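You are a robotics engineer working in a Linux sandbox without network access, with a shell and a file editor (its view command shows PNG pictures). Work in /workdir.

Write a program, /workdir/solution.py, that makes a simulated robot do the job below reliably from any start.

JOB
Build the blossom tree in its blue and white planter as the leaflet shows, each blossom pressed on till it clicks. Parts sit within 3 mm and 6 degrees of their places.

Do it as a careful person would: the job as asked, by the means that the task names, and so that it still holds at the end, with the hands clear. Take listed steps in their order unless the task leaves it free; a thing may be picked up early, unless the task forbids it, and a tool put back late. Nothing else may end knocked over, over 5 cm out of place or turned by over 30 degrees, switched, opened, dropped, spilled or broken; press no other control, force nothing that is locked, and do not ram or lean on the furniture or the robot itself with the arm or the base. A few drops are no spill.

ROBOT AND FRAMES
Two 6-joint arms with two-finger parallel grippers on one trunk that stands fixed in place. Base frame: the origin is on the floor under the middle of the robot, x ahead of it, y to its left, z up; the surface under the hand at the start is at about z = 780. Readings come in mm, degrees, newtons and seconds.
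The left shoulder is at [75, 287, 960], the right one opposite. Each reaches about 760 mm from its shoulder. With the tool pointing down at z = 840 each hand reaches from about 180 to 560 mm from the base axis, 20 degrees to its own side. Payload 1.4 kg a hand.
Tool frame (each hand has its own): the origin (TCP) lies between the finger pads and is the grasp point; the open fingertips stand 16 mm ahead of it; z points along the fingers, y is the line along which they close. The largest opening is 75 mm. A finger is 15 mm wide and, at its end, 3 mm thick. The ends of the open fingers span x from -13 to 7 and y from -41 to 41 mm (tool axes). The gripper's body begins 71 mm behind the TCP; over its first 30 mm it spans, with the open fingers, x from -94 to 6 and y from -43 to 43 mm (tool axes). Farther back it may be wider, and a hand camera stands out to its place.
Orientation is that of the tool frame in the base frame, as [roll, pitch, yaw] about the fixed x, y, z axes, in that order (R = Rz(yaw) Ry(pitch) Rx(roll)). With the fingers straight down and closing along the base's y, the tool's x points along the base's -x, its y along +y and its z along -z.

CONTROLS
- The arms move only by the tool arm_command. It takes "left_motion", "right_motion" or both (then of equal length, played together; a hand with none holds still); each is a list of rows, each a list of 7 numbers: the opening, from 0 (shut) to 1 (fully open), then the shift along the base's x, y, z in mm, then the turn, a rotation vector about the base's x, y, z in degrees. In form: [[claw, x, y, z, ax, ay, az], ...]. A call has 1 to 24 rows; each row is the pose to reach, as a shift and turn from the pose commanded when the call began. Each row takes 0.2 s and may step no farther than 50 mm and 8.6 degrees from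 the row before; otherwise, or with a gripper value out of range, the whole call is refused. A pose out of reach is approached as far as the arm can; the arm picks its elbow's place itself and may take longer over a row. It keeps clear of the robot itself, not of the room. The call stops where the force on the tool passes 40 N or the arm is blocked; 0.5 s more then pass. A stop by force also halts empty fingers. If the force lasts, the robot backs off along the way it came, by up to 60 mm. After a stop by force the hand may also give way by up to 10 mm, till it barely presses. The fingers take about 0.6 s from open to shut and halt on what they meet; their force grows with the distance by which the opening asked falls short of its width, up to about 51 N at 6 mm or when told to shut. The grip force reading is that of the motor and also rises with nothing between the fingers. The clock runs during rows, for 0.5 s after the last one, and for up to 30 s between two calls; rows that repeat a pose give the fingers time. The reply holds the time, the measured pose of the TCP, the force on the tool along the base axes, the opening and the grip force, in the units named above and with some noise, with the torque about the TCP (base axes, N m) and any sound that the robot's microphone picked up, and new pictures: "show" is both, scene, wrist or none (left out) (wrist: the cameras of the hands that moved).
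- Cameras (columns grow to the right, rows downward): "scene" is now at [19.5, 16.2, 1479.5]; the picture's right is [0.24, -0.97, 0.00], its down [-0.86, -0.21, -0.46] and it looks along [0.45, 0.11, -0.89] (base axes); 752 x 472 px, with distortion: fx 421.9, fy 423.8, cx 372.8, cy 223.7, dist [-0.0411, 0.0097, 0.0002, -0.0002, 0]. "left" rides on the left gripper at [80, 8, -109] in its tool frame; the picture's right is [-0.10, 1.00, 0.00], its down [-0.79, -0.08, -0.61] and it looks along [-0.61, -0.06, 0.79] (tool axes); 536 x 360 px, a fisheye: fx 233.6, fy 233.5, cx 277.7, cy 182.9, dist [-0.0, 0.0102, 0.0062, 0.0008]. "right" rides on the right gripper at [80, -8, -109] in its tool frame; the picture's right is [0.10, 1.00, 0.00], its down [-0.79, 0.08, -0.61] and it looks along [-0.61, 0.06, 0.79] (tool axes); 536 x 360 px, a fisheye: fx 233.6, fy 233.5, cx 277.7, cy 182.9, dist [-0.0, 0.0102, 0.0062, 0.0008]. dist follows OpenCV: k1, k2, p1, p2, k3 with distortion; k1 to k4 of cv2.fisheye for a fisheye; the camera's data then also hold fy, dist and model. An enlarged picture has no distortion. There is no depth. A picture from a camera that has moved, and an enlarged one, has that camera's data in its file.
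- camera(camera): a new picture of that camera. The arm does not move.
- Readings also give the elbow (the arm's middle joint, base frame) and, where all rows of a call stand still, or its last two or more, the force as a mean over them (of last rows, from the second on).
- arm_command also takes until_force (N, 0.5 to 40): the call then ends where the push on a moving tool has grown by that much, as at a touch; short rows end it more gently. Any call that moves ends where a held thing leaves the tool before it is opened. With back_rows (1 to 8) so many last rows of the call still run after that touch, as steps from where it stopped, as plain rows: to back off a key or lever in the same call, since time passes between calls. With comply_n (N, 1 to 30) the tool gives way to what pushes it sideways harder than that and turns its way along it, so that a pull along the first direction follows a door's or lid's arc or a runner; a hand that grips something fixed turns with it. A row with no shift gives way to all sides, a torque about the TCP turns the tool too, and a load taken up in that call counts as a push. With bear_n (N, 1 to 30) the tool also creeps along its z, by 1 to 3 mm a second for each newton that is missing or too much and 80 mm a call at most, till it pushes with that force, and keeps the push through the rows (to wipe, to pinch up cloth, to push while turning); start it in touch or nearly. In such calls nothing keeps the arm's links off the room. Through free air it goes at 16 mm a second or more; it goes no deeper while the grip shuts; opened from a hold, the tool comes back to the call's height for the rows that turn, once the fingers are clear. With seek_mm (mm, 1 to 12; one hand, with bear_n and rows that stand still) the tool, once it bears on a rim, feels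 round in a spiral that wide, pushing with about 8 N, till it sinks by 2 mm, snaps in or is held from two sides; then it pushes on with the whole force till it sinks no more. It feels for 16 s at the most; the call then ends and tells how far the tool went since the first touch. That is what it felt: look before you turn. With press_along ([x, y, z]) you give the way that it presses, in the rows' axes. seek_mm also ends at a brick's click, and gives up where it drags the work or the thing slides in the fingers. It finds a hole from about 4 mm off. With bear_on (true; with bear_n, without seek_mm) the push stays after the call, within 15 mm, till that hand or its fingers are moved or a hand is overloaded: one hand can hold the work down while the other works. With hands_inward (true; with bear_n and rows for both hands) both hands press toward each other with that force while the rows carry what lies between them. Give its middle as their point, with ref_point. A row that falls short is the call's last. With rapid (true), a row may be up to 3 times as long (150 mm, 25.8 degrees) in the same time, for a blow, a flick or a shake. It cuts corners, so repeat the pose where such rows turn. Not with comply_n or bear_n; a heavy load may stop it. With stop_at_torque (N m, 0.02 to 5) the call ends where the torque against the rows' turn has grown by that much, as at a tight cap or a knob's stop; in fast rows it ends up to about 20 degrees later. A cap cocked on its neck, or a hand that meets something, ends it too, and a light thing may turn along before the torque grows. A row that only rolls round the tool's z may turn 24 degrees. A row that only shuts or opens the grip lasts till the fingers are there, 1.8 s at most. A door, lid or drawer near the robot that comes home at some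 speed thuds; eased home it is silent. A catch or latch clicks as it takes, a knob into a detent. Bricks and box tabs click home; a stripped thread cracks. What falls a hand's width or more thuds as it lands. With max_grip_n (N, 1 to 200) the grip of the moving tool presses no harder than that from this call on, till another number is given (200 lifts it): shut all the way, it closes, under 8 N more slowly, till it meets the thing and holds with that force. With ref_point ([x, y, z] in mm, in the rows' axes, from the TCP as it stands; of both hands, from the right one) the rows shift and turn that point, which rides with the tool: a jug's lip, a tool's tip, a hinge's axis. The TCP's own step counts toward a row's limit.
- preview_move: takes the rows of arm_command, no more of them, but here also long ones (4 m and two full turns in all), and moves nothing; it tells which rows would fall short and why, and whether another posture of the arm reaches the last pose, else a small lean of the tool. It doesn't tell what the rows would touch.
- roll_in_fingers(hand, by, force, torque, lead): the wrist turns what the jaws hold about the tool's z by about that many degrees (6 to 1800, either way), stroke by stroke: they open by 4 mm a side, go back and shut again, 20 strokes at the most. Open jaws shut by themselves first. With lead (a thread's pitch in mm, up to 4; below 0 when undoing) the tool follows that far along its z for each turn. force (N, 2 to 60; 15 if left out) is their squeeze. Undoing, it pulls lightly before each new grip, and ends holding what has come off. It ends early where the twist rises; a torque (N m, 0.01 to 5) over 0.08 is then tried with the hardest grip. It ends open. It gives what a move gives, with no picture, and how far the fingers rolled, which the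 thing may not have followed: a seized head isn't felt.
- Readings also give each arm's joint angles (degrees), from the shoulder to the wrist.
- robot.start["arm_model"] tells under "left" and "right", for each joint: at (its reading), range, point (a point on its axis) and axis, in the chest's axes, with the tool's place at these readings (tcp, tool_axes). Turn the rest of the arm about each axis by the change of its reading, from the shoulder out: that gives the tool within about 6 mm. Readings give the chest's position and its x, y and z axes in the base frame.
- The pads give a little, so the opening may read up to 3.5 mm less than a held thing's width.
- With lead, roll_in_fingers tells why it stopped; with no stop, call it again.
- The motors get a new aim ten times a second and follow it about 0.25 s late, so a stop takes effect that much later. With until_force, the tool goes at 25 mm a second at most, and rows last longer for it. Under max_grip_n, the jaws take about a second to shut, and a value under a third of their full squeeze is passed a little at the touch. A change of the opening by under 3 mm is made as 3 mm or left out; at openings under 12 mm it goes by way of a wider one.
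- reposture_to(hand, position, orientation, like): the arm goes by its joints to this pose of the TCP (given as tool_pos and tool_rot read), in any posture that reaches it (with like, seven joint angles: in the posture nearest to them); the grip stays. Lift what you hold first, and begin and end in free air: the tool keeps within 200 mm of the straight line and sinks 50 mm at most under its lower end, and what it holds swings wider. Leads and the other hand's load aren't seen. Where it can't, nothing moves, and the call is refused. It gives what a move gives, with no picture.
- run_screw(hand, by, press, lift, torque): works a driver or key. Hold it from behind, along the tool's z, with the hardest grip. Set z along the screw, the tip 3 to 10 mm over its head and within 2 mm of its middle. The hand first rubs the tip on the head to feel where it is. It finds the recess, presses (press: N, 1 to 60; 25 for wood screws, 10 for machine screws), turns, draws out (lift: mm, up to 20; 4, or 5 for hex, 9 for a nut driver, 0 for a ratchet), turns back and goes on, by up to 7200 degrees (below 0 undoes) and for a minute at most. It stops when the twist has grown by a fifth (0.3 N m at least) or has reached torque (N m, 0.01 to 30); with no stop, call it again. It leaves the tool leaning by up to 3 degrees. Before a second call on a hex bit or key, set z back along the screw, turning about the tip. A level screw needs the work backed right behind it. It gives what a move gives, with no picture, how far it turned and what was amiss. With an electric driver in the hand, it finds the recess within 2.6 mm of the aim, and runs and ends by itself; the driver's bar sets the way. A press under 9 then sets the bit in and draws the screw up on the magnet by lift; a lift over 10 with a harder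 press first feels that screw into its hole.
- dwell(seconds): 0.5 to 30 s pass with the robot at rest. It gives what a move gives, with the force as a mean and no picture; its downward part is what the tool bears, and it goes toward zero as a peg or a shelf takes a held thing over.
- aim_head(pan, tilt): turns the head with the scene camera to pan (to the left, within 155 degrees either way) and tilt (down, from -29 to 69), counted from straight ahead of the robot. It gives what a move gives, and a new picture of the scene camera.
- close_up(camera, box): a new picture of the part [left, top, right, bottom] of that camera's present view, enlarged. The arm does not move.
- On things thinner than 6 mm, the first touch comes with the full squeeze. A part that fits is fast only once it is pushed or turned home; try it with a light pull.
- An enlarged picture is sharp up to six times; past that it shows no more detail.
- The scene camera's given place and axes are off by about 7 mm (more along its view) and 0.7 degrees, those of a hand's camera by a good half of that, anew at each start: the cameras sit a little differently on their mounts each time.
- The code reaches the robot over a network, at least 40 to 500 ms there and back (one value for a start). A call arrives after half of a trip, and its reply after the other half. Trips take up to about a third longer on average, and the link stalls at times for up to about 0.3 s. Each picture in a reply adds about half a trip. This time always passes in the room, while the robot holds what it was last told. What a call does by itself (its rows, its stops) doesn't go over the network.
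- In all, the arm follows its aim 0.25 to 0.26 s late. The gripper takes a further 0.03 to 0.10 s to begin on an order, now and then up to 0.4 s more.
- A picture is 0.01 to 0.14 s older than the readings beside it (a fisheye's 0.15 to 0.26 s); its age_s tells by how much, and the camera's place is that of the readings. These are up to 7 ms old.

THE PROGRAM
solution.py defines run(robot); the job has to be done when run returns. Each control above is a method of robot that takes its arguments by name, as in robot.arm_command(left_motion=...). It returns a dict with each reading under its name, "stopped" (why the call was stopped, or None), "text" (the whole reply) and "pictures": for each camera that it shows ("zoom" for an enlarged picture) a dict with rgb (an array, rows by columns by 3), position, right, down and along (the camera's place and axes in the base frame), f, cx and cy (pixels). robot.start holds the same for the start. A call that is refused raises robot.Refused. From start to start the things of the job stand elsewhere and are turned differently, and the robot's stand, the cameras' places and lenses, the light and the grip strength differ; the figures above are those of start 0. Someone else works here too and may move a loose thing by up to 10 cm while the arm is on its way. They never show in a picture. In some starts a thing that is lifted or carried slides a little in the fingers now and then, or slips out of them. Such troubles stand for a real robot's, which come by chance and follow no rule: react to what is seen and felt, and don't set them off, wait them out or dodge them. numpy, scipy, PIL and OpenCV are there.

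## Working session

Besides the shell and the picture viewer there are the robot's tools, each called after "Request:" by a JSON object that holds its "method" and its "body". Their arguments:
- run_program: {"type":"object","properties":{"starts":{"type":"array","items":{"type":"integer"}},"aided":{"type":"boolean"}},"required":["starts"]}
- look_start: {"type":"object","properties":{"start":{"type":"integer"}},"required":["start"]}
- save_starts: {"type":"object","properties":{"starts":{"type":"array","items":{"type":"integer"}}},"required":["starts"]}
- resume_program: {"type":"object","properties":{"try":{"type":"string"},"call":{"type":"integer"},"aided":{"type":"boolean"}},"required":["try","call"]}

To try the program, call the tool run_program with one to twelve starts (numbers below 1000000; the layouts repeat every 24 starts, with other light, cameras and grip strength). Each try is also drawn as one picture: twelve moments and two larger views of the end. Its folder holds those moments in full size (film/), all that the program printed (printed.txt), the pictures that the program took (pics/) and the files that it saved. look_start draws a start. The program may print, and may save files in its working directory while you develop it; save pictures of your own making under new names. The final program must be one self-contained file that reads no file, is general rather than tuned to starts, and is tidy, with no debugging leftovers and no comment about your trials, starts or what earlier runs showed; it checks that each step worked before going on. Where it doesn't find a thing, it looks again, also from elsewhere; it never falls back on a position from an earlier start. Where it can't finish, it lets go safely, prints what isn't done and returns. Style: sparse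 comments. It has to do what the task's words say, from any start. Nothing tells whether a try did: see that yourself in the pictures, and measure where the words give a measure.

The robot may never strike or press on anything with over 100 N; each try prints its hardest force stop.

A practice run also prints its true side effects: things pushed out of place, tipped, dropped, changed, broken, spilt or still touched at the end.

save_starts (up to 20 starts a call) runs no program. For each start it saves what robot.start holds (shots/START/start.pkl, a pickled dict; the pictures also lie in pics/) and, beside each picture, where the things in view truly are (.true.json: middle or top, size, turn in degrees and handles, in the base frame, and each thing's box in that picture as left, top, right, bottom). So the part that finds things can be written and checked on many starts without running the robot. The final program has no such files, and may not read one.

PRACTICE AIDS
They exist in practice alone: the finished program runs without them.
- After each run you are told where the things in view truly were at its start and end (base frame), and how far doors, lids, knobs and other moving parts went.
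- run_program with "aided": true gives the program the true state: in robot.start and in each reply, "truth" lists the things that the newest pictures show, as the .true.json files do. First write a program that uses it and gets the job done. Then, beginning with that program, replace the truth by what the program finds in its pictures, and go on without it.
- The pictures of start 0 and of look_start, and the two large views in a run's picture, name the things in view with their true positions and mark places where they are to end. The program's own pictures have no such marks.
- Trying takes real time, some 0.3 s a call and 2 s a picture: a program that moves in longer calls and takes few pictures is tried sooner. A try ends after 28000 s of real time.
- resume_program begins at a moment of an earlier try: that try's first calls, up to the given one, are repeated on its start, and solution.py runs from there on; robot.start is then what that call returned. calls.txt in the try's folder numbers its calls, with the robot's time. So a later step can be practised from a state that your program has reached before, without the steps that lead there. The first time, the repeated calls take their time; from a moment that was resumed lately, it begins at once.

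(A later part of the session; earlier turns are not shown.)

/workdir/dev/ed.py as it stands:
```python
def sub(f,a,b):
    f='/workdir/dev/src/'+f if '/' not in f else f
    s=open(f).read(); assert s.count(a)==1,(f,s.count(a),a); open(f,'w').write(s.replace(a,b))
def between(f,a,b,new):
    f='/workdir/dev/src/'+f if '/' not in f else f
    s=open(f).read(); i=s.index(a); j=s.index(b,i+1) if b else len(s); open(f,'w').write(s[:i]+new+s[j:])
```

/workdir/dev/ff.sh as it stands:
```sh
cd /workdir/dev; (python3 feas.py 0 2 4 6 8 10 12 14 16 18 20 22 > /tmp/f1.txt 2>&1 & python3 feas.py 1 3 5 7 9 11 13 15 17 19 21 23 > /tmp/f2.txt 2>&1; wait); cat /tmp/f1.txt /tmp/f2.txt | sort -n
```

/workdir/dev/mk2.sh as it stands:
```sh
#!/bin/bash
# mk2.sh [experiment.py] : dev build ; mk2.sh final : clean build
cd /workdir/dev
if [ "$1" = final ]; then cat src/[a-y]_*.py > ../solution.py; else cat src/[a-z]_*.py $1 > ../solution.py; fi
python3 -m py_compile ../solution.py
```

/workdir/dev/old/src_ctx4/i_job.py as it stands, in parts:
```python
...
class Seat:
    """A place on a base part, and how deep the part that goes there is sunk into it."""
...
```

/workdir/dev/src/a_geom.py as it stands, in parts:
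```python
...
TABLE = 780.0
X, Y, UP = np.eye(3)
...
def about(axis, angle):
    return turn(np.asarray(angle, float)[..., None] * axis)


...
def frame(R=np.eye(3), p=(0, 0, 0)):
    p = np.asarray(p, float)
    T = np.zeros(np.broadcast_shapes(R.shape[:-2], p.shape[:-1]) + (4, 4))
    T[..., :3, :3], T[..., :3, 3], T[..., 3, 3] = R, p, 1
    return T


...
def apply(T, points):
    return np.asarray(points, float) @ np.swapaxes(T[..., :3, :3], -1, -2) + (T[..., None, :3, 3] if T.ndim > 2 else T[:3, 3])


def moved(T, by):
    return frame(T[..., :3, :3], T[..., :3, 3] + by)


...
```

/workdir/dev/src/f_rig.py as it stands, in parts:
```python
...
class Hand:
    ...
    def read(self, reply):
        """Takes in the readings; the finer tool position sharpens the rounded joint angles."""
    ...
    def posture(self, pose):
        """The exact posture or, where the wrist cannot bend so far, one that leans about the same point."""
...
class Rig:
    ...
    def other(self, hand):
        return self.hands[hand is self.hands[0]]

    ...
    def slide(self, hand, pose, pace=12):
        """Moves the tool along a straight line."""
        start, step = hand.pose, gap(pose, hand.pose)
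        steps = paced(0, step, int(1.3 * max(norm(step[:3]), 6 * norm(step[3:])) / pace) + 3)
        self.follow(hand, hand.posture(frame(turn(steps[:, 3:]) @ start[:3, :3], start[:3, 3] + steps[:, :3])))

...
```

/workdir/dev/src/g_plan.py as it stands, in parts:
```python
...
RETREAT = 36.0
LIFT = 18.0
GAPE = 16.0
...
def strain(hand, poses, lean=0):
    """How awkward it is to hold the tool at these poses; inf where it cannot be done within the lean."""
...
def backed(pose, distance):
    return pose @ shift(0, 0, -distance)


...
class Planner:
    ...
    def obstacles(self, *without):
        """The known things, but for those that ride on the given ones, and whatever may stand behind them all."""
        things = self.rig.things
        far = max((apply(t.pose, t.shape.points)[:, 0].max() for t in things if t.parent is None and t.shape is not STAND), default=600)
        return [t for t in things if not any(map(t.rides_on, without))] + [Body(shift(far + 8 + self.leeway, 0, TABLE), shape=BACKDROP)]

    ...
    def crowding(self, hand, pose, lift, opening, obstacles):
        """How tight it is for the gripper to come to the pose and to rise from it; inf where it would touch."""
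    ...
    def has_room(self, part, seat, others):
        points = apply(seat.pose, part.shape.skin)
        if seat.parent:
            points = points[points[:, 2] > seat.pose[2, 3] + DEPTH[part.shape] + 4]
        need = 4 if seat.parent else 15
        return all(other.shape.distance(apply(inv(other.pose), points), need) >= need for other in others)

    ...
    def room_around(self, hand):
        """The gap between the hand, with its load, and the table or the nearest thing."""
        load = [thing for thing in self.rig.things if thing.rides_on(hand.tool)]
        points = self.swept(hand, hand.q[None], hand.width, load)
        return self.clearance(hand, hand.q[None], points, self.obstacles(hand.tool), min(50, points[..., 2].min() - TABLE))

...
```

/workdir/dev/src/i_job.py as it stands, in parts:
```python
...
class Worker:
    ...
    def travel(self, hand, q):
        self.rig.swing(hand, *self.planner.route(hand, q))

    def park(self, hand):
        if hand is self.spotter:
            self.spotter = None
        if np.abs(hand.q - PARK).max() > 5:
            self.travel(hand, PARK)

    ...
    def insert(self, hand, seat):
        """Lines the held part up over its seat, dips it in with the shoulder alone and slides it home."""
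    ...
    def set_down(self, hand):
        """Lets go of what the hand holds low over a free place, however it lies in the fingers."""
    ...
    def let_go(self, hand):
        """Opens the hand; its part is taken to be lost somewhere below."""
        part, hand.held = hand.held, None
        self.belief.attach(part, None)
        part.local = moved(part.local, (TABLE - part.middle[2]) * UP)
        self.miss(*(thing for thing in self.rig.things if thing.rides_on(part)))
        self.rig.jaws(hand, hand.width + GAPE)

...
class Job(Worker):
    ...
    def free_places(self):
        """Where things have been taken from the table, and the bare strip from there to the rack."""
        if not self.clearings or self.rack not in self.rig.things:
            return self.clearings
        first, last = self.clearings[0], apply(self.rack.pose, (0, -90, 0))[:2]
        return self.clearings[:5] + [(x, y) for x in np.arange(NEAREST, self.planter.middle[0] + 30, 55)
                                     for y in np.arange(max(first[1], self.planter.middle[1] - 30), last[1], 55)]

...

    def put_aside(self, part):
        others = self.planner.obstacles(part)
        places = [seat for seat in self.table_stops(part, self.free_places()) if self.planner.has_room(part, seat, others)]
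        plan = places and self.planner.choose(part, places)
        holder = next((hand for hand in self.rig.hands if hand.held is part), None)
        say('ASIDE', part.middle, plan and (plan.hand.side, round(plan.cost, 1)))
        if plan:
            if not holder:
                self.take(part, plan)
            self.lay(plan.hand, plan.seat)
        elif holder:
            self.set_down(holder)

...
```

```bash
cd /workdir/dev; cat > /tmp/e.py <<'E'
import sys; sys.path.insert(0,'/workdir/dev')
from ed import *
between('i_job.py','''    def set_down(self, hand):''','''    def let_go(self, hand):''','''    def set_down(self, hand):
        """Lets go of what the hand holds, however it lies in the fingers, low over a free place or else where it is."""
        rig, part = self.rig, hand.held
        others = self.planner.obstacles(part)
        hanging = max(16, apply(part.local, part.shape.points)[:, 2].max())
        for place, yaw in itertools.product(self.free_places(), (0, 45, -45, 90, -90)):
            pose = frame(about(UP, yaw) @ about(Y, 180), (*place, TABLE + hanging + 4))
            if (np.isfinite(strain(hand, pose) + self.planner.crowding(hand, pose, LIFT, hand.width + GAPE, others))
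                    and self.planner.has_room(part, Seat(None, pose @ part.local), others)):
                with contextlib.suppress(Trouble):
                    self.park(rig.other(hand))
                    self.travel(hand, hand.posture(moved(pose, LIFT * UP)))
                    break
        for _ in range(8):
            if (room := self.planner.room_around(hand)) > 7:
                rig.slide(hand, moved(hand.pose, (4 - room) * UP), pace=4)
        self.let_go(hand)
        rig.slide(hand, backed(hand.pose, RETREAT))

''')
E
python3 /tmp/e.py; bash ff.sh
```

```text
 0 l0.1 w26 t20|l0.5 w10 t26|l3.3 w28 t55|l0.6 w10 t20|l0.7 w10 t20|l0.0[r2.7]|r0.0[r1.9]|l0.2[r2.4]|r0.2[r1.7]|l1.7|r7.6>T l1.7 21s
 1 r0.5 w26 t30|l1.4 w10 t38|l2.6 w28 t55|l0.9 w10 t30|l1.6 w10 t40|l0.4[l2.5]|r0.5[r1.9]|l1.2[l1.7]|r0.7[r1.7]|l1.6|r1.6 13s
 2 l0.1 w26 t20|l0.5 w10 t25|l4.0 w28 t55|l0.5 w10 t20|l0.5 w10 t20|l0.1[r2.7]|l0.2[r2.0]|l0.5[r2.4]|r0.5[r1.8]|l0.9|r2.9 8s
 3 r0.5 w26 t30|l1.6 w10 t43|l2.6 w28 t55|l0.9 w10 t30|l1.7 w10 t40|l0.8[l2.5]|r0.6[r1.9]|l3.1[l1.7]|r1.0[r1.7]|r2.8|r2.2 3s
 4 l0.1 w26 t20|(C2.1)l0.4 w10 t25|l3.4 w28 t55|l0.5 w10 t20|r0.5 w10 t20|l0.0[l2.6]|r0.0[l1.9]|l0.3[l1.9]|r0.1[r2.2]|r0.4|r2.6 6s
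 5 l0.4 w26 t20|(C2.1)(C2.2)l1.4 w13 t18|l2.4 w28 t5|l1.5 w10 t30|l3.2 w9 t19|r0.0[r4.6]|l0.1[l3.8]|r0.0[l2.4]|l0.1[l1.9]|r0.1|r3.0 10s
 6 l0.1 w26 t20|(C2.0)l0.5 w10 t25|l3.0 w28 t55|l0.6 w10 t20|l1.6 w10 t20|l0.1[r2.5]|r0.1[r2.1]|l0.9[l2.0]|r1.0[r1.9]|r1.9|r3.8 11s
 7 r0.4 w26 t20|l1.2 w10 t38|l2.7 w28 t55|l0.8 w10 t20|l1.5 w10 t40|l0.2[l2.5]|r0.3[r1.9]|l2.2[l1.7]|r0.7[r1.7]|l2.0|r1.1 4s
 8 r0.1 w26 t20|l0.6 w10 t29|l2.6 w28 t55|l0.5 w10 t20|l1.1 w10 t30|l0.0[l2.5]|r0.0[l1.9]|l0.7[l1.7]|r0.4[r1.7]|r1.0|r1.5 4s
 9 l0.1 w26 t20|(C2.1)l0.5 w10 t25|l3.0 w28 t55|l0.5 w10 t20|l0.9 w10 t20|l0.0[l2.7]|r0.0[l2.0]|r1.1[l2.0]|r0.1[r2.1]|r1.8|r2.8 10s
10 l0.1 w26 t20|(C2.2)(C2.1)(C2.1)l1.5 w13 t28|l2.0 w28 t5|l1.5 w10 t30|l2.8 w10 t20|r0.1[NO]|l0.1[l3.4]|r0.0[r1.7]|l0.1[l1.9]|r1.5|l2.3 12s
11 l0.1 w26 t20|l0.7 w10 t29|l2.6 w28 t55|l0.5 w10 t20|l1.1 w10 t30|l0.0[l2.5]|l0.5[l1.8]|l0.4[l1.7]|r1.6[r1.7]|l1.8|l2.5 5s
12 r0.6 w26 t20|(C2.6)l2.8 w13 t38|l4.5 w5 t50|l3.8 w10 t30>S r0.8 w10 t20|l3.5 w10 t30|r0.0[NO]|r0.0[l3.0]|r0.1[l2.7]|l0.2[l1.7]|r1.8|r2.4 12s
13 l0.1 w26 t20|(C2.8)l0.6 w10 t29|l2.8 w28 t55|l0.5 w10 t20|l1.3 w10 t30|l0.1[l2.5]|r0.0[r1.8]|l0.2[l1.8]|r0.3[r1.7]|l0.9|r1.3 6s
14 r0.3 w26 t20|l0.5 w10 t26|l2.9 w28 t55|l0.6 w10 t20|l0.8 w10 t20|l0.0[r2.7]|l0.0[r1.9]|l0.2[r2.4]|l0.3[r1.6]|l1.4|r1.9 7s
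15 l0.4 w26 t20|l4.5 w16 t45|l6.1 w5 t15|l2.2 w10 t30|l4.1 w9 t19|l0.6[r5.0]|l0.2[l3.7]|r0.0[r1.7]|l0.0[l1.8]|l0.4|r2.0 6s
16 r0.1 w26 t20|l1.1 w10 t35|r2.9 w28 t55|l0.5 w10 t20|r0.9 w10 t30|l0.0[l2.5]|r0.0[r1.9]|l0.3[l1.7]|r0.2[r1.7]|r0.8|r1.0 4s
17 l0.2 w26 t20|(C3.8)(C2.1)l0.4 w10 t25|l3.5 w28 t55|l0.5 w10 t20|l1.3 w10 t20|r0.0[r2.6]|r0.1[l2.1]|l0.4[l2.1]|r0.1[r2.2]|r0.5|r1.0 10s
18 r0.1 w26 t20|l1.9 w10 t44|r2.8 w28 t60|l0.9 w10 t20|r1.6 w10 t40|r0.0[l2.4]|r0.0[r2.0]|l0.1[l1.6]|r0.1[r1.8]|r0.2|r0.5 3s
19 l0.0 w26 t20|l0.4 w10 t25|l2.9 w28 t55|l0.5 w10 t20|l3.1 w9 t34|l0.5[r2.7]|r0.0[l2.0]|l2.2[l2.1]|r1.1[r2.0]|r1.7|r13.9>T r2.1 14s
20 l0.1 w26 t20|(C2.6)l0.5 w10 t25|l3.0 w28 t55|l0.6 w10 t20|l0.6 w10 t20|l0.0[r2.6]|r0.0[r1.9]|l0.3[r2.3]|r0.1[r1.7]|l0.3|r1.5 8s
21 r0.2 w26 t20|(C2.6)l1.2 w10 t35|l2.7 w28 t55|l0.5 w10 t20|r1.6 w10 t40|l0.0[l2.4]|r0.3[r1.8]|l0.8[l1.7]|r1.7[r1.7]|r2.6|r4.2 12s
22 l1.0 w26 t0|l0.5 w10 t25|l2.9 w28 t10|l0.6 w10 t20|l0.6 w10 t20|l0.1[r2.5]|l0.1[r1.8]|l0.6[r2.1]|l0.8[r1.7]|r2.7|r3.1>T l0.1 9s
23 l0.4 w26 t20|l0.8 w10 t29|l2.6 w28 t55|l0.6 w10 t20|l1.3 w10 t30|l0.1[l2.5]|r0.4[l1.9]|l0.7[l1.7]|r0.8[r1.6]|l0.6|r1.8 5s
```

```bash
cd /workdir/dev; cat > /tmp/e.py <<'E'
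import sys; sys.path.insert(0,'/workdir/dev')
from ed import *
s=open('/workdir/dev/src/i_job.py').read()
i=s.index('    def set_down(self, hand):'); j=s.index('    def let_go(self, hand):')
blk=s[i:j]; s=s[:i]+s[j:]
k=s.index('    def put_aside(self, part):')
s=s[:k]+blk+s[k:]
open('/workdir/dev/src/i_job.py','w').write(s)
E
python3 /tmp/e.py; (timeout 280 python3 mc.py long 8 1 > /tmp/m1.txt 2>&1 & timeout 280 python3 mc.py env 8 1 > /tmp/m2.txt 2>&1; wait); cat /tmp/m1.txt /tmp/m2.txt; (timeout 200 python3 mc.py short 8 2 > /tmp/m1.txt 2>&1 & timeout 200 python3 mc.py lie 10 1 > /tmp/m2.txt 2>&1; wait); cat /tmp/m1.txt /tmp/m2.txt; ./mk2.sh x0.py
```

```text
long 11 (342,443,804) l9.3 w8 t114>T(300,175,796|109) l3.9 w6 t79 6s
long 22 (476,191,796) l12.3 w6 t138>T(243,-36,796|109) r6.4 w6 t86 2s
long 18 (317,103,782) r6.6 w10 t68>S r1.0 w10 t30 2s
long  0 (289,59,782) r5.9 w10 t67>S l1.1 w10 t20 1s
long  5 (307,-71,782) l2.9 w10 t66 0s
long  3 (459,130,796) l8.4 w6 t86>T(245,195,796|109) l4.0 w6 t86 7s
long 16 (352,93,791) r8.8 w8 t74>S r1.5 w10 t30 2s
long 23 (299,482,796) l8.2 w6 t124>T(300,178,796|109) l3.8 w6 t86 4s
env 11 (407,287,791) l12.7 w56 t90>T(300,120,782|90) l5.2 w28 t67 9s
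env 22 (446,223,791) l12.6 w28 t105>T(263,62,782|90) r6.2 w28 t67 5s
env 18 (457,33,782) r12.9 w28 t75>T(333,-123,782|90) r5.1 w28 t67 12s
env  2 (521,104,782) l13.4 w28 t105>T(245,98,782|90) l6.8 w28 t67 6s
env 20 (427,186,782) l14.6 w28 t75>T(245,183,782|90) l7.2 w28 t67 6s
env  1 (529,149,782) l12.4 w28 t105>T(245,114,782|90) l5.2 w28 t67 14s
env 18 (542,157,791) l11.2 w56 t90>T(327,-23,782|90) r5.0 w28 t67 9s
env 14 (390,248,782) l12.9 w28 t75>T(245,311,782|90) l5.5 w28 t67 5s
short 20 (241,204,778) l7.4 w7 t51>S r1.5 w10 t30 3s
short  7 (450,169,812) l2.7 w10 t70 0s
short 16 (396,115,787) l12.3 w10 t64>T(300,-40,778|58) r6.2 w14 t70>S r1.3 w10 t20 6s
short 21 (363,-32,778) l6.5 w14 t70>S r2.0 w10 t40 2s
short 11 (399,170,803) l2.7 w10 t70 0s
short  0 (249,144,778) l7.8 w8 t49>S r1.3 w10 t30 2s
short  4 (279,127,812) l6.7 w7 t98>T(284,-44,803|92) l2.4 w10 t70 2s
short 12 (499,-76,803) l11.8 w7 t129>T(245,170,803|92) l5.3 w10 t70>S r1.1 w10 t20 4s
lie 11 (551,3,791) NONE 4s
lie  6 (472,-121,791) NONE 3s
lie 19 (346,-4,791) NONE 3s
lie 21 (358,-191,791) r2.5 w32 t30 0s
lie 17 (508,-162,791) r1.9 w32 t75 3s
lie 18 (311,-279,791) r1.8 w32 t75 0s
lie 18 (410,-203,791) NONE 4s
lie 23 (418,-16,791) l7.8 w31 t60>T(245,288,791|55) l1.6 w31 t30 30s
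lie  6 (483,-15,791) NONE 3s
lie 18 (252,-262,791) r1.6 w31 t30 0s
```

Request:
{"method": "run_program", "body": {"starts": [5,10,12,3,14,22], "aided": true}}

```text
start 5: the program ran to its end; ended at 1380 s after 633 calls; force stops 0; side effects: none; picture: runs/033_start5/film.png
truly, at the start (base frame, mm): planter middle [412.0, 16.0, 806.0], turned 73.0 degrees; moss plate middle [268.0, -32.0, 801.0], turned -81.0 degrees; tree trunk middle [427.0, 325.0, 878.0], turned -100.0 degrees; lucky envelope middle [408.0, 216.0, 846.0], turned -100.0 degrees; long branch middle [329.0, 398.0, 837.0], turned -100.0 degrees; short branch middle [303.0, 276.0, 831.0], turned -100.0 degrees; blossom middle [324.0, -265.0, 798.0], turned 5.0 degrees; blossom middle [371.0, -134.0, 790.0], turned 125.0 degrees; blossom middle [398.0, -289.0, 798.0], turned 88.0 degrees; blossom middle [435.0, -128.0, 790.0], turned -133.0 degrees; blossom middle [226.0, -272.0, 790.0], turned 4.0 degrees; blossom middle [276.0, -151.0, 790.0], turned 121.0 degrees; blossom board middle [345.0, -255.0, 786.0], turned -90.0 degrees; branch rack middle [371.0, 323.0, 804.0], turned -100.0 degrees; parcel middle [545.0, 60.0, 805.0], turned -90.0 degrees; parcel middle [545.0, -80.0, 810.0], turned -90.0 degrees
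truly, at the end (base frame, mm): planter middle [412.0, 16.0, 806.0], turned 73.0 degrees; moss plate middle [412.0, 16.0, 847.0], turned 73.0 degrees; tree trunk middle [407.0, 1.0, 894.0], turned 75.0 degrees; lucky envelope middle [450.0, 49.0, 846.0], turned 73.0 degrees; long branch middle [392.0, -90.0, 909.0], turned 75.0 degrees; short branch middle [442.0, 73.0, 930.0], turned 75.0 degrees; blossom middle [406.0, -86.0, 947.0], turned 5.0 degrees; blossom middle [412.0, 19.0, 984.0], turned 3.0 degrees; blossom middle [375.0, -125.0, 933.0], turned 146.0 degrees; blossom middle [457.0, 55.0, 961.0], turned 1.0 degrees; blossom middle [400.0, -25.0, 966.0], turned 76.0 degrees; blossom middle [433.0, 103.0, 961.0], turned 146.0 degrees; blossom tree leaflet middle [345.0, -586.0, 913.0], turned -84.0 degrees; branch rack middle [370.0, 320.0, 804.0], turned -100.0 degrees; blossom board middle [345.0, -255.0, 786.0], turned -90.0 degrees; ink pad middle [380.0, 560.0, 788.0], turned -90.0 degrees
The blossom tree is built.

start 10: the program ran to its end; ended at 1696 s after 858 calls; force stops 0; side effects: none; picture: runs/033_start10/film.png
truly, at the start (base frame, mm): planter middle [445.0, 62.0, 806.0], turned 94.0 degrees; moss plate middle [325.0, 113.0, 801.0], turned 88.0 degrees; tree trunk middle [477.0, 347.0, 878.0], turned -91.0 degrees; lucky envelope middle [475.0, 236.0, 846.0], turned -91.0 degrees; long branch middle [369.0, 404.0, 837.0], turned -91.0 degrees; short branch middle [362.0, 279.0, 831.0], turned -91.0 degrees; blossom middle [465.0, -59.0, 790.0], turned -164.0 degrees; blossom middle [385.0, -243.0, 798.0], turned 65.0 degrees; blossom middle [403.0, -98.0, 790.0], turned 101.0 degrees; blossom middle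 [258.0, -181.0, 790.0], turned -40.0 degrees; blossom middle [469.0, -117.0, 790.0], turned -178.0 degrees; blossom middle [473.0, -256.0, 798.0], turned 138.0 degrees; blossom tree leaflet middle [399.0, -515.0, 913.0], turned -86.0 degrees; thank-you card middle [310.0, 650.0, 780.0], turned -90.0 degrees; ink pad middle [430.0, 610.0, 788.0], turned -90.0 degrees; branch rack middle [422.0, 337.0, 804.0], turned -91.0 degrees
truly, at the end (base frame, mm): planter middle [445.0, 62.0, 806.0], turned 94.0 degrees; moss plate middle [446.0, 62.0, 847.0], turned 94.0 degrees; tree trunk middle [446.0, 47.0, 894.0], turned 94.0 degrees; lucky envelope middle [468.0, 107.0, 846.0], turned -85.0 degrees; long branch middle [462.0, -44.0, 909.0], turned 94.0 degrees; short branch middle [455.0, 126.0, 931.0], turned 94.0 degrees; blossom middle [474.0, -36.0, 947.0], turned 60.0 degrees; blossom middle [385.0, -243.0, 798.0], turned 65.0 degrees; blossom middle [304.0, 111.0, 790.0], turned 161.0 degrees; blossom middle [413.0, 608.0, 804.0], turned -76.0 degrees; blossom middle [305.0, 166.0, 790.0], turned -127.0 degrees; blossom middle [473.0, -256.0, 798.0], turned 138.0 degrees; blossom tree leaflet middle [399.0, -515.0, 913.0], turned -86.0 degrees; branch rack middle [422.0, 337.0, 804.0], turned -91.0 degrees; ink pad middle [430.0, 610.0, 788.0], turned -90.0 degrees; blossom board middle [395.0, -205.0, 786.0], turned -90.0 degrees
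Not done: blossom on the short branch, blossom on the long branch, blossom on the short branch, blossom on the trunk, blossom on the trunk

start 12: the program ran to its end; ended at 26 s after 17 calls; force stops 0; side effects: none; picture: runs/033_start12/film.png
truly, at the start (base frame, mm): planter middle [399.0, -81.0, 806.0], turned 96.0 degrees; moss plate middle [263.0, -50.0, 801.0], turned -90.0 degrees; tree trunk middle [440.0, 311.0, 878.0], turned -75.0 degrees; lucky envelope middle [468.0, 204.0, 846.0], turned -75.0 degrees; long branch middle [321.0, 337.0, 837.0], turned -75.0 degrees; short branch middle [347.0, 215.0, 831.0], turned -75.0 degrees; blossom middle [324.0, -308.0, 798.0], turned 116.0 degrees; blossom middle [472.0, -197.0, 790.0], turned 77.0 degrees; blossom middle [395.0, 62.0, 790.0], turned -117.0 degrees; blossom middle [428.0, -291.0, 798.0], turned 118.0 degrees; blossom middle [226.0, -314.0, 790.0], turned 63.0 degrees; blossom middle [205.0, -220.0, 790.0], turned -86.0 degrees; blossom board middle [345.0, -255.0, 786.0], turned -90.0 degrees; branch rack middle [389.0, 287.0, 804.0], turned -75.0 degrees; parcel middle [545.0, -210.0, 815.0], turned -90.0 degrees; bead pouch middle [545.0, -330.0, 787.0], turned -90.0 degrees
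truly, at the end (base frame, mm): planter middle [399.0, -81.0, 806.0], turned 96.0 degrees; moss plate middle [263.0, -50.0, 801.0], turned -90.0 degrees; tree trunk middle [440.0, 311.0, 878.0], turned -75.0 degrees; lucky envelope middle [468.0, 204.0, 846.0], turned -75.0 degrees; long branch middle [321.0, 337.0, 837.0], turned -75.0 degrees; short branch middle [347.0, 215.0, 831.0], turned -75.0 degrees; blossom middle [324.0, -308.0, 798.0], turned 116.0 degrees; blossom middle [472.0, -197.0, 790.0], turned 77.0 degrees; blossom middle [395.0, 62.0, 790.0], turned -117.0 degrees; blossom middle [428.0, -291.0, 798.0], turned 118.0 degrees; blossom middle [226.0, -314.0, 790.0], turned 63.0 degrees; blossom middle [205.0, -220.0, 790.0], turned -86.0 degrees; blossom tree leaflet middle [333.0, -570.0, 913.0], turned -91.0 degrees; branch rack middle [389.0, 287.0, 804.0], turned -75.0 degrees; ink pad middle [380.0, 560.0, 788.0], turned -90.0 degrees; blossom board middle [345.0, -255.0, 786.0], turned -90.0 degrees
Not done: moss plate, trunk, envelope, long branch, short branch, blossom on the long branch, blossom on the short branch, blossom on the long branch, blossom on the short branch, blossom on the trunk, blossom on the trunk

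start 3: the program ran to its end; ended at 1095 s after 577 calls; force stops 0; side effects: none; picture: runs/033_start3/film.png
truly, at the start (base frame, mm): planter middle [560.0, -8.0, 806.0], turned -96.0 degrees; moss plate middle [424.0, -25.0, 801.0], turned -85.0 degrees; tree trunk middle [601.0, 343.0, 878.0], turned -91.0 degrees; lucky envelope middle [598.0, 232.0, 846.0], turned -91.0 degrees; long branch middle [494.0, 401.0, 837.0], turned -91.0 degrees; short branch middle [485.0, 276.0, 831.0], turned -91.0 degrees; blossom middle [540.0, -311.0, 798.0], turned -145.0 degrees; blossom middle [394.0, -313.0, 798.0], turned 103.0 degrees; blossom middle [425.0, -248.0, 798.0], turned 144.0 degrees; blossom middle [498.0, -240.0, 798.0], turned -129.0 degrees; blossom middle [551.0, -213.0, 798.0], turned -129.0 degrees; blossom middle [436.0, -151.0, 790.0], turned 170.0 degrees; blossom tree leaflet middle [499.0, -591.0, 913.0], turned -94.0 degrees; blossom board middle [478.0, -276.0, 786.0], turned -81.0 degrees
truly, at the end (base frame, mm): planter middle [560.0, -8.0, 806.0], turned -96.0 degrees; moss plate middle [559.0, -7.0, 847.0], turned -96.0 degrees; tree trunk middle [561.0, 8.0, 894.0], turned -96.0 degrees; lucky envelope middle [528.0, -46.0, 846.0], turned -97.0 degrees; long branch middle [562.0, 100.0, 909.0], turned -96.0 degrees; short branch middle [538.0, -69.0, 930.0], turned -96.0 degrees; blossom middle [559.0, -11.0, 984.0], turned -96.0 degrees; blossom middle [520.0, -53.0, 961.0], turned 118.0 degrees; blossom middle [573.0, 137.0, 933.0], turned 118.0 degrees; blossom middle [552.0, -97.0, 961.0], turned -94.0 degrees; blossom middle [564.0, 35.0, 966.0], turned -97.0 degrees; blossom middle [549.0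, 94.0, 947.0], turned -170.0 degrees; blossom tree leaflet middle [499.0, -591.0, 913.0], turned -94.0 degrees; blossom board middle [478.0, -276.0, 786.0], turned -81.0 degrees; branch rack middle [545.0, 333.0, 804.0], turned -91.0 degrees; thank-you card middle [410.0, 600.0, 780.0], turned -90.0 degrees
The blossom tree is built.

start 14: the program ran to its end; ended at 1486 s after 648 calls; force stops 0; side effects: none; picture: runs/033_start14/film.png
truly, at the start (base frame, mm): planter middle [418.0, 101.0, 806.0], turned -89.0 degrees; moss plate middle [274.0, 146.0, 801.0], turned 5.0 degrees; tree trunk middle [402.0, 479.0, 878.0], turned -101.0 degrees; lucky envelope middle [381.0, 370.0, 846.0], turned -101.0 degrees; long branch middle [306.0, 554.0, 837.0], turned -101.0 degrees; short branch middle [277.0, 432.0, 831.0], turned -101.0 degrees; blossom middle [270.0, -168.0, 798.0], turned 49.0 degrees; blossom middle [471.0, -100.0, 790.0], turned -78.0 degrees; blossom middle [369.0, -19.0, 790.0], turned 135.0 degrees; blossom middle [336.0, -180.0, 798.0], turned -124.0 degrees; blossom middle [330.0, 260.0, 790.0], turned 20.0 degrees; blossom middle [299.0, 16.0, 790.0], turned -51.0 degrees; blossom board middle [337.0, -149.0, 786.0], turned -92.0 degrees; parcel middle [545.0, 210.0, 805.0], turned -90.0 degrees; parcel middle [545.0, 70.0, 810.0], turned -90.0 degrees; parcel middle [545.0, -60.0, 815.0], turned -90.0 degrees
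truly, at the end (base frame, mm): planter middle [418.0, 101.0, 806.0], turned -89.0 degrees; moss plate middle [418.0, 101.0, 847.0], turned -88.0 degrees; tree trunk middle [418.0, 117.0, 894.0], turned -90.0 degrees; lucky envelope middle [392.0, 59.0, 846.0], turned 91.0 degrees; long branch middle [408.0, 208.0, 909.0], turned -90.0 degrees; short branch middle [403.0, 39.0, 931.0], turned -90.0 degrees; blossom middle [416.0, 247.0, 933.0], turned -162.0 degrees; blossom middle [419.0, 12.0, 961.0], turned -17.0 degrees; blossom middle [383.0, 52.0, 961.0], turned -163.0 degrees; blossom middle [418.0, 144.0, 966.0], turned -90.0 degrees; blossom middle [390.0, 296.0, 791.0], turned 25.0 degrees; blossom middle [395.0, 201.0, 947.0], turned -18.0 degrees; blossom tree leaflet middle [346.0, -447.0, 913.0], turned -91.0 degrees; branch rack middle [346.0, 479.0, 804.0], turned -101.0 degrees; charm mould middle [560.0, 415.0, 793.0], turned 90.0 degrees; bead pouch middle [545.0, -370.0, 787.0], turned -90.0 degrees
Not done: blossom on the trunk

start 22: the program ran to its end; ended at 1370 s after 649 calls; force stops 0; side effects: none; picture: runs/033_start22/film.png
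truly, at the start (base frame, mm): planter middle [405.0, 97.0, 806.0], turned -67.0 degrees; moss plate middle [253.0, 13.0, 801.0], turned 79.0 degrees; tree trunk middle [402.0, 385.0, 878.0], turned -85.0 degrees; lucky envelope middle [411.0, 274.0, 846.0], turned -85.0 degrees; long branch middle [289.0, 430.0, 837.0], turned -85.0 degrees; short branch middle [294.0, 306.0, 831.0], turned -85.0 degrees; blossom middle [452.0, -237.0, 791.0], turned -180.0 degrees; blossom middle [287.0, -96.0, 790.0], turned -3.0 degrees; blossom middle [305.0, -223.0, 798.0], turned 65.0 degrees; blossom middle [222.0, -228.0, 790.0], turned -78.0 degrees; blossom middle [262.0, 151.0, 790.0], turned -161.0 degrees; blossom middle [439.0, -34.0, 790.0], turned 48.0 degrees; blossom board middle [352.0, -170.0, 786.0], turned -84.0 degrees; parcel middle [545.0, -110.0, 815.0], turned -90.0 degrees; bead pouch middle [545.0, -230.0, 787.0], turned -90.0 degrees; branch rack middle [348.0, 369.0, 804.0], turned -85.0 degrees
truly, at the end (base frame, mm): planter middle [405.0, 97.0, 806.0], turned -67.0 degrees; moss plate middle [405.0, 97.0, 847.0], turned -67.0 degrees; tree trunk middle [398.0, 111.0, 894.0], turned -67.0 degrees; lucky envelope middle [397.0, 48.0, 846.0], turned 114.0 degrees; long branch middle [355.0, 192.0, 909.0], turned -67.0 degrees; short branch middle [415.0, 33.0, 930.0], turned -67.0 degrees; blossom middle [406.0, 94.0, 984.0], turned -68.0 degrees; blossom middle [345.0, 180.0, 947.0], turned 2.0 degrees; blossom middle [347.0, 230.0, 933.0], turned 77.0 degrees; blossom middle [388.0, 136.0, 966.0], turned 77.0 degrees; blossom middle [392.0, 38.0, 961.0], turned -141.0 degrees; blossom middle [441.0, 15.0, 961.0], turned 7.0 degrees; blossom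 tree leaflet middle [352.0, -492.0, 913.0], turned -94.0 degrees; branch rack middle [348.0, 369.0, 804.0], turned -85.0 degrees; bead pouch middle [545.0, -420.0, 787.0], turned -90.0 degrees; bead pouch middle [545.0, -325.0, 787.0], turned -90.0 degrees
The blossom tree is built.
```

```bash
cd /workdir/dev; cat lg.sh; head -c 2500 ../runs/033_start12/dev.txt; echo; W=170 ./lg.sh 033_start10 'PLAN|TROUB|ASIDE|FOUND|STOP|REVIEW|HEARD' | cut -c1-170 | tail -50
```

```text
#!/bin/bash
# lg.sh RUNDIRGLOB [pattern]: condensed dev log
for d in /workdir/runs/$1*; do echo "== $d"; grep -vE '\] look|CHECKPOINT' $d/dev.txt | grep -E "${2:-.}" | sed -e 's/  */ /g' -e 's/\[ /[/g' -e 's/ \]/]/g' | cut -c1-${W:-150}; cat $d/printed.txt | tail -12; done
[3] look1 0.1s finger:0.90 finger:0.00
[6] look2 0.1s finger:0.00 finger:0.00
[6] CHECKPOINT 6
[7] FOUND leaflet leafl(5,12,-0|1,0/0)
[8] look3 0.0s planter:0.99(9.5,1.0)
[8] look4 0.0s planter:0.99(9.5,1.0)
[8] FOUND planter plant(11,1,-0|-1,0/0)
[9] look5 0.1s moss plate:0.90(36.9,23.6)
[9] FOUND moss plate moss (15,-14,-34|-0,180/0)
[10] look6 0.0s trunk:0.97(2.4,4.3)
[10] look7 0.0s trunk:0.97(4.3,7.5)
[10] FOUND trunk trunk(20,-19,2|-1,0/0)
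[11] look8 0.1s trunk:0.98(1.3,0.5) envelope:1.00(0.9,1.1) long branch:0.97(0.8,3.0) short branch:0.91(0.3,1.6)
[12] look9 0.0s blossom:0.97(4.6,3.0)
[12] FOUND blossom bloss(12,-15,0|-1,0/0)
[13] look10 0.0s blossom:0.96(2.1,1.9)
[13] FOUND blossom bloss(10,-15,2|-1,0/0)
[14] look11 0.0s blossom:0.92(1.0,3.1)
[14] look12 0.0s blossom:0.92(1.3,8.8)
[14] FOUND blossom bloss(14,-21,-3|-1,0/0)
[15] look13 0.0s blossom:0.92(4.8,4.5)
[15] look14 0.0s blossom:0.92(4.8,7.4)
[15] look15 0.0s blossom:0.84(8.4,22.2)
[15] look16 0.0s blossom:0.84(5.0,18.4)
[15] FOUND blossom bloss(11,-18,0|-0,0/0)
[16] look17 0.0s blossom:0.97(6.4,2.2)
[16] look18 0.0s blossom:0.97(6.2,9.7)
[16] look19 0.0s blossom:0.87(4.9,17.3)
[16] FOUND blossom bloss(19,-18,-1|-1,0/0)
[17] look20 0.0s blossom:0.89(6.4,3.7)
[17] look21 0.1s blossom:0.89(6.5,8.2)
[17] FOUND blossom bloss(15,-21,-1|-1,0/0)
[17] TROUBLE there is no way to grip the moss plate
[17] CHECKPOINT 17
[17] TROUBLE there is no way to grip the moss plate
[17] CHECKPOINT 17
[17] TROUBLE there is no way to grip the moss plate
[17] CHECKPOINT 17
[17] TROUBLE there is no way to grip the moss plate
[17] CHECKPOINT 17
[17] TROUBLE there is no way to grip the moss plate
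[17] CHECKPOINT 17
[17] TROUBLE there is no way to grip the moss plate
[17] CHECKPOINT 17
[17] TROUBLE there is no way to grip the moss plate
[17] CHECKPOINT 17
[17] TROUBLE there is no way to grip the moss plate
[17] CHECKPOINT 17
[17] TROUBLE there is no way to grip the moss plate
[17] CHECKPOINT 17
[17] TROUBLE there is no way to grip the moss plate

[13] FOUND blossom bloss(6,5,-2|1,0/0)
[14] FOUND blossom bloss(6,5,-1|1,0/0)
[15] FOUND blossom bloss(5,4,-0|1,0/0)
[16] FOUND blossom bloss(4,3,-0|0,0/0)
[17] FOUND blossom bloss(4,5,-1|1,0/0)
[17] PLAN moss plate left 0.1 26 [16.77 12.8 28.95] [-0.17 -0.3 -0.94] goal
[53] ASIDE [465.65 -51.8 791.02] ('right', np.float64(2.2))
[77] ASIDE [472.85 -109.91 790.63] ('right', np.float64(2.1))
[99] ASIDE [405.97 -91.84 790.14] ('right', np.float64(2.1))
[122] PLAN trunk left 1.3 13.2 [23.89 -1.22 101.38] [-0.45 0.13 -0.88] goal
[170] PLAN envelope left 1.7 28 [0. -2.78 57.79] [0. 0.09 -1.] goal
[208] PLAN long branch left 1.2 10.4 [-19.98 -18.39 53.29] [-0.48 -0.13 -0.87] goal
[255] PLAN short branch left 2.9 10.4 [9.4 -32.2 41.44] [-0.34 0. -0.94] goal
[290] PLAN blossom right 0.1 31 [-5.03 -1.64 23.05] [0.36 0.12 -0.92] goal
[330] TROUBLE the blossom is not where it was expected
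[340] REVIEW planter ['blossom'] 
[359] PLAN blossom left 1.7 31 [4.15 5.72 21.42] [-0.36 -0.49 -0.79] goal
[529] TROUBLE the blossom does not go into its place
[540] REVIEW planter ['blossom', 'trunk', 'envelope', 'long branch', 'short branch'] 
[543] FOUND blossom bloss(-0,6,-1|3,6/4)
[544] FOUND trunk trunk(-4,6,2|0,0/0)
[545] FOUND envelope envel(-1,6,-1|-180,1/0)
[546] FOUND long branch long (-4,7,3|-0,3/4)
[547] FOUND short branch short(-3,6,1|0,2/3)
[563] TROUBLE the blossom is not where it was expected
[572] REVIEW planter ['blossom', 'short branch'] 
[577] FOUND short branch short(-6,5,4|2,2/3)
[592] PLAN blossom left 1.9 31.0 [5.3 7.38 18.95] [-0.37 -0.5 -0.78] goal
[749] TROUBLE the blossom does not go into its place
[760] REVIEW planter ['blossom', 'trunk', 'short branch'] 
[763] FOUND blossom bloss(3,5,-5|-2,4/4)
[764] FOUND trunk trunk(-3,5,2|0,0/0)
[765] FOUND short branch short(-4,6,1|0,2/3)
[784] TROUBLE the blossom is not where it was expected
[793] REVIEW planter ['blossom'] 
[795] FOUND blossom bloss(-2,6,1|2,6/5)
[812] TROUBLE the blossom on the long branch does not click
[821] HEARD heard: thud
[830] HEARD heard: snap
[835] TROUBLE there is no way to grip the blossom
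[838] TROUBLE there is no way to grip the blossom
[840] TROUBLE there is no way to grip the blossom
[842] TROUBLE there is no way to grip the blossom
[844] TROUBLE there is no way to grip the blossom
[846] TROUBLE there is no way to grip the blossom
[848] TROUBLE there is no way to grip the blossom
[850] TROUBLE there is no way to grip the blossom
[852] TROUBLE there is no way to grip the blossom
[854] TROUBLE there is no way to grip the blossom
Not done: blossom on the short branch, blossom on the long branch, blossom on the short branch, blossom on the trunk, blossom on the trunk
```

```bash
cd /workdir/dev; W=170 ./lg.sh 033_start14 'PLAN|TROUB|ASIDE|FOUND|STOP|REVIEW' | cut -c1-170 | tail -36; for s in 5 3 22; do echo == $s; grep -E 'TROUB|ASIDE' ../runs/033_start$s/dev.txt; done
```

```text
[18] PLAN moss plate right 0.4 26 [16.77 6. 28.95] [-0.17 0.3 -0.94] goal
[79] PLAN trunk left 0.5 10.0 [22.31 -4.1 124.75] [-0.04 0.43 -0.9] goal
[142] PLAN envelope left 3.9 28 [0. -8.52 52.52] [0. 0.82 -0.57] goal
[144] TROUBLE there is no free way for the left arm
[146] PLAN envelope left 4.5 5 [-7.77 -0. 60.2] [0.17 -0. -0.98] goal
[191] PLAN long branch left 0.6 10.4 [-24.72 -24.79 54.27] [-0.09 0.33 -0.94] goal
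[241] PLAN short branch left 0.8 10.4 [4.69 -35.71 40.07] [0.24 0.24 -0.94] goal
[282] PLAN blossom left 0.1 31 [0. 5.29 23.05] [-0. -0.38 -0.92] goal
[330] PLAN blossom left 0.3 31 [-3.11 4.28 23.05] [0.22 -0.31 -0.92] goal
[335] TROUBLE the blossom is not where it was expected
[340] FOUND blossom bloss(-7,9,0|1,56/54)
[340] PLAN blossom left 0.9 32 [3.45 2.5 23.68] [-0.21 -0.15 -0.97] goal
[393] PLAN blossom left 1.5 31 [4.15 5.72 21.42] [-0.36 -0.49 -0.79] goal
[442] PLAN blossom right 2.1 31 [-7.4 -2.4 20.45] [0.67 0.22 -0.71] goal
[494] PLAN blossom left 2.7 32 [2.4 7.4 20.45] [-0.22 -0.67 -0.71] goal
[531] PLAN blossom left 7.1 31 [8.24 -2.68 18.66] [-0.94 0.31 -0.13] STOP
[543] TROUBLE the left hand does not get to the blossom
[546] PLAN blossom left 8.4 31 [8.24 -2.68 18.66] [-0.94 0.31 -0.13] STOP
[554] TROUBLE the left hand does not get to the blossom
[557] PLAN blossom left 9.6 31 [8.24 -2.68 18.66] [-0.94 0.31 -0.13] STOP
[565] TROUBLE the left hand does not get to the blossom
[568] PLAN blossom left 10.8 31 [8.24 -2.68 18.66] [-0.94 0.31 -0.13] STOP
[576] TROUBLE the left hand does not get to the blossom
[579] PLAN blossom left 12.0 31 [8.24 -2.68 18.66] [-0.94 0.31 -0.13] STOP
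[587] TROUBLE the left hand does not get to the blossom
[590] PLAN blossom left 13.2 31 [8.24 -2.68 18.66] [-0.94 0.31 -0.13] STOP
[598] TROUBLE the left hand does not get to the blossom
[601] PLAN blossom left 14.3 31 [8.24 -2.68 18.66] [-0.94 0.31 -0.13] STOP
[609] TROUBLE the left hand does not get to the blossom
[612] PLAN blossom left 15.5 31 [8.24 -2.68 18.66] [-0.94 0.31 -0.13] STOP
[620] TROUBLE the left hand does not get to the blossom
[623] PLAN blossom left 16.8 31 [8.24 -2.68 18.66] [-0.94 0.31 -0.13] STOP
[631] TROUBLE the left hand does not get to the blossom
[634] PLAN blossom left 18.0 31 [8.24 -2.68 18.66] [-0.94 0.31 -0.13] STOP
[642] TROUBLE the left hand does not get to the blossom
Not done: blossom on the trunk
== 5
[58] ASIDE [ 438.59 -129.42  790.  ] ('right', np.float64(2.1))
[83] ASIDE [ 374.84 -134.59  789.24] ('right', np.float64(2.1))
[261] TROUBLE the short branch binds
[281] TROUBLE the short branch binds
[300] TROUBLE the short branch binds
== 3
== 22
[298] TROUBLE the blossom is not where it was expected
[375] TROUBLE the right hand does not get to the blossom
[432] TROUBLE there is no free way for the left arm
[432] TROUBLE there is no free way for the left arm
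[481] TROUBLE there is no free way for the right arm
[614] TROUBLE there is no free way for the right arm
```

```bash
cd /workdir/dev; awk '/^\[290\] PLAN/,/^\[400\]/' ../runs/033_start10/dev.txt | sed -e 's/  */ /g' | cut -c1-175 | head -90
```

```text
[290] PLAN blossom right 0.1 31 [-5.03 -1.64 23.05] [ 0.36 0.12 -0.92] goal
[295] look101 0.2s planter:1.00(0.1,0.0) moss plate:0.00(0.0,0.0) blossom:0.96(0.1,0.1) blossom:0.88(0.1,0.1) blossom:0.91(0.1,0.1) finger:1.00 finger:0.84
[297] look102 0.1s blossom:0.96(0.0,0.0) blossom:0.95(0.0,0.1) finger:0.59 finger:0.88
[298] grasp err [ 0.24 -0.95 -1.29]
[299] width 31.0 31
[300] look103 0.1s blossom:0.93(1.0,0.4) blossom:0.90(0.1,0.1)
[301] lifted 25.7 -1.3 31.0 burden -0.3
[302] look104 0.1s planter:0.75(0.1,0.0) moss plate:0.82(0.0,0.0) blossom:0.97(0.4,0.2) blossom:0.92(0.1,0.1)
[306] look105 0.3s planter:0.90(0.2,0.1) moss plate:0.88(0.2,0.2) trunk:0.96(0.1,0.1) long branch:0.94(0.2,0.4) blossom:0.98(0.4,0.1)
[306] head insight 0.22
[308] spotter [ 10.32 7.27 79.98 66.72 38.63 -101.35] 0.7
[311] look106 0.3s planter:0.72(0.1,0.0) moss plate:0.70(0.1,0.1) trunk:0.97(0.1,0.1) long branch:0.94(0.1,0.1) blossom:0.93(0.1,0.2)
[314] look107 0.3s planter:0.70(0.2,0.0) moss plate:0.69(0.1,0.0) trunk:0.98(0.0,0.0) long branch:0.94(0.1,0.1) blossom:0.98(0.1,0.1)
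[314] hover [-1.45 1.12] [-1.4 0.24] 5.0
[317] look108 0.3s planter:0.71(0.0,0.0) moss plate:0.67(0.1,0.1) trunk:0.98(0.0,0.0) long branch:0.94(0.0,0.0) blossom:0.98(0.1,0.1)
[317] hover [0.34 0.74] [0.15 0.87] 3.8
[318] PECK [-0.58 0.81 -5.17] [-2.1 -0.6 -1.2]
[320] look109 0.3s planter:0.74(0.1,0.0) moss plate:0.68(0.0,0.0) trunk:0.99(0.0,0.0) long branch:0.92(0.1,0.6) blossom:0.95(0.1,0.1)
[320] seen [ 0.08 0.49 -5.05] [-0.46 1.57 -0.16]
[321] press 5 [-0.6 0. 3.9]
[322] press 8 [-0.2 -0.2 7.2]
[323] press 11 [ 1.7 -0.2 12.1]
[324] press 15 [-2.8 -1.9 15. ]
[325] press 20 [-1.1 -1. 19.2]
[330] look110 0.6s planter:1.00(0.2,0.1) moss plate:0.54(0.2,0.2) trunk:0.99(0.2,0.2) long branch:0.86(0.7,3.8) blossom:0.00(0.5,0.1) finger:0.98 finger:0.97
[330] look111 0.6s planter:1.00(0.2,0.1) moss plate:0.54(0.2,0.2) trunk:0.99(0.2,0.2) long branch:0.86(0.7,3.8) blossom:0.00(0.5,0.1) finger:0.98 finger:0.97
[330] look112 0.6s planter:1.00(0.8,0.2) moss plate:0.56(0.3,0.2) trunk:0.99(0.6,0.3) long branch:0.85(0.7,4.5) blossom:0.00(0.2,0.1) finger:0.98 finger:0.97
[330] look113 0.7s planter:1.00(0.1,0.1) moss plate:0.56(0.2,0.3) trunk:0.99(0.2,0.2) long branch:0.94(0.8,3.8) blossom:0.47(1.0,20.7) finger:0.98 finger:0.97
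[330] TROUBLE the blossom is not where it was expected
[335] CHECKPOINT 335
[340] look114 0.5s planter:0.96(0.8,0.1) moss plate:0.91(0.2,0.1) trunk:0.89(0.1,0.1) envelope:0.96(0.0,0.0) long branch:0.93(0.1,0.0) short branch:0.96(0.1,0.2) blossom:0.00(
[340] REVIEW planter ['blossom'] 
 moss plate [-0.13 0.07 0.55 -0.42 0.13 -0.2 ] 
 trunk [-0.09 -0.12 0.03 -0.04 -0.11 0.56] 
 envelope [ 0.8 0.47 1.25 0.23 0.03 -179.74] 
 long branch [-0.7 -0.13 0.59 3.32 -2.92 -0.42] 
 short branch [ 0.22 -0.29 -0.18 0.38 2.43 -0.64]
[342] look115 0.3s planter:0.85(0.0,0.0) moss plate:0.96(0.1,0.0) trunk:0.94(0.0,0.0) long branch:0.84(0.1,0.1) blossom:0.00(0.0,0.0)
[343] look116 0.3s planter:0.91(0.0,0.0) moss plate:0.87(0.1,0.1) trunk:0.95(0.0,0.0) envelope:1.00(0.0,0.0) long branch:0.94(0.1,0.0) blossom:0.00(0.0,0.0)
[344] look117 0.0s blossom:0.00(0.0,0.0)
[344] look118 0.0s blossom:0.00(0.0,0.0)
[344] look119 0.0s blossom:0.00(0.0,0.0)
[344] look120 0.0s blossom:0.00(0.0,0.0)
[346] look121 0.3s planter:0.92(0.1,0.1) moss plate:0.96(0.1,0.0) trunk:0.96(0.0,0.0) long branch:0.85(0.1,0.1) blossom:0.00(0.0,0.0)
[347] look122 0.3s planter:0.92(0.1,0.1) moss plate:0.98(0.1,0.0) trunk:0.96(0.0,0.1) long branch:0.95(0.1,0.0) blossom:0.00(0.0,0.0)
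[348] look123 0.0s blossom:0.00(0.0,0.0)
[348] look124 0.0s blossom:0.00(0.0,0.0)
[348] look125 0.0s blossom:0.00(0.0,0.0)
[348] look126 0.0s blossom:0.00(0.0,0.0)
[351] look127 0.3s planter:0.97(0.1,0.1) moss plate:0.94(0.1,0.0) trunk:0.95(0.0,0.0) long branch:0.84(0.1,0.1) blossom:0.00(0.0,0.0)
[352] look128 0.3s planter:0.97(0.0,0.1) moss plate:0.93(0.0,0.0) trunk:0.97(0.0,0.0) long branch:0.93(0.1,0.0) short branch:0.00(0.0,0.0) blossom:0.00(0.0,0.0)
[353] look129 0.0s blossom:0.42(1.2,3.3)
[353] look130 0.0s blossom:0.00(0.0,0.0)
[353] look131 0.0s blossom:0.00(0.0,0.0)
[356] look132 0.3s planter:0.87(0.1,0.0) moss plate:0.98(0.1,0.0) trunk:0.96(0.0,0.0) long branch:0.83(0.1,0.1) blossom:0.00(0.0,0.0)
[357] look133 0.3s planter:0.66(0.0,0.0) moss plate:0.88(0.0,0.1) trunk:0.96(0.0,0.0) envelope:1.00(0.0,0.0) long branch:0.95(0.1,0.0) blossom:0.00(0.0,0.0)
[358] look134 0.0s blossom:0.00(0.0,0.0)
[358] look135 0.0s blossom:0.00(0.0,0.0)
[358] look136 0.0s blossom:0.00(0.0,0.0)
[359] PLAN blossom left 1.7 31 [ 4.15 5.72 21.42] [-0.36 -0.49 -0.79] goal
[362] look137 0.1s blossom:0.97(2.9,0.2) finger:0.64 finger:0.49
[364] look138 0.1s blossom:0.98(0.3,0.1) finger:0.74 finger:0.46
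[365] grasp err [-2.45 -1.49 -1.03]
[366] grasp err [ 0.14 -0.3 0.17]
[367] width 31.0 31
[368] look139 0.0s blossom:0.97(2.8,0.8)
[369] lifted 25.7 -1.0 31.0 burden -0.1
[370] look140 0.0s blossom:0.96(0.2,0.2)
[374] look141 0.5s trunk:0.97(0.0,0.0) long branch:0.96(0.1,0.2) blossom:0.00(0.0,0.0) blossom:0.96(0.2,0.4) planter:0.83(0.1,0.0) moss plate:0.88(0.1,0.1)
[374] head insight 0.11
[376] spotter [ 11.66 -15.21 103.65 50.95 53.17 -77.85] 0.46
[379] look142 0.6s trunk:0.99(0.1,0.1) long branch:0.95(0.2,0.4) blossom:0.45(0.4,0.3) blossom:0.95(0.3,0.1) planter:0.87(0.7,0.2) moss plate:0.62(0.1,0.1)
[382] look143 0.7s trunk:0.48(0.1,0.3) long branch:0.82(0.0,0.3) blossom:0.00(0.1,0.1) blossom:0.94(0.2,0.1) planter:0.73(0.1,0.0) moss plate:0.60(0.1,0.1)
[382] look144 0.5s trunk:0.44(0.2,0.2) long branch:0.92(1.2,5.0) blossom:0.42(0.0,0.3) blossom:0.95(0.2,0.3) planter:0.75(0.1,0.0) moss plate:0.63(0.1,0.1)
[382] hover [-5.15 -3.29] [-1.63 -2.22] 14.4
[383] hover [-4.75 -4.11] [-4.75 -4.11] 13.8
[384] hover [-4.18 -3.38] [-4.18 -3.38] 13.4
[385] hover [-4.31 -3.34] [-4.31 -3.34] 13.5
[386] hover [-4.09 -2.48] [-4.09 -2.48] 13.4
[389] look145 0.5s trunk:0.43(0.1,0.3) long branch:0.90(0.2,0.1) blossom:0.00(0.1,0.0) blossom:0.95(0.3,0.0) planter:0.71(0.0,0.0) moss plate:0.69(0.1,0.1)
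[389] hover [-4.22 -2.66] [-3.3 -2.93] 13.6
[390] hover [-5.45 -4.51] [-5.45 -4.51] 13.6
[391] hover [-4.79 -4.36] [-4.79 -4.36] 13.4
[392] hover [-4.16 -2.86] [-4.16 -2.86] 13.6
[393] hover [-5.07 -3.6 ] [-5.07 -3.6 ] 13.3
[396] look146 0.5s trunk:0.46(0.1,0.4) long branch:0.91(0.2,0.1) blossom:0.00(0.0,0.0) blossom:0.94(0.1,0.1) planter:0.67(0.1,0.1) moss plate:0.64(0.1,0.1)
[396] hover [-5.32 -4.03] [-3.85 -4.15] 13.3
[397] hover [-3.4 -2.67] [-3.4 -2.67] 13.6
[398] hover [-4.47 -2.89] [-4.47 -2.89] 13.3
[399] hover [-5.23 -2.83] [-5.23 -2.83] 13.6
```

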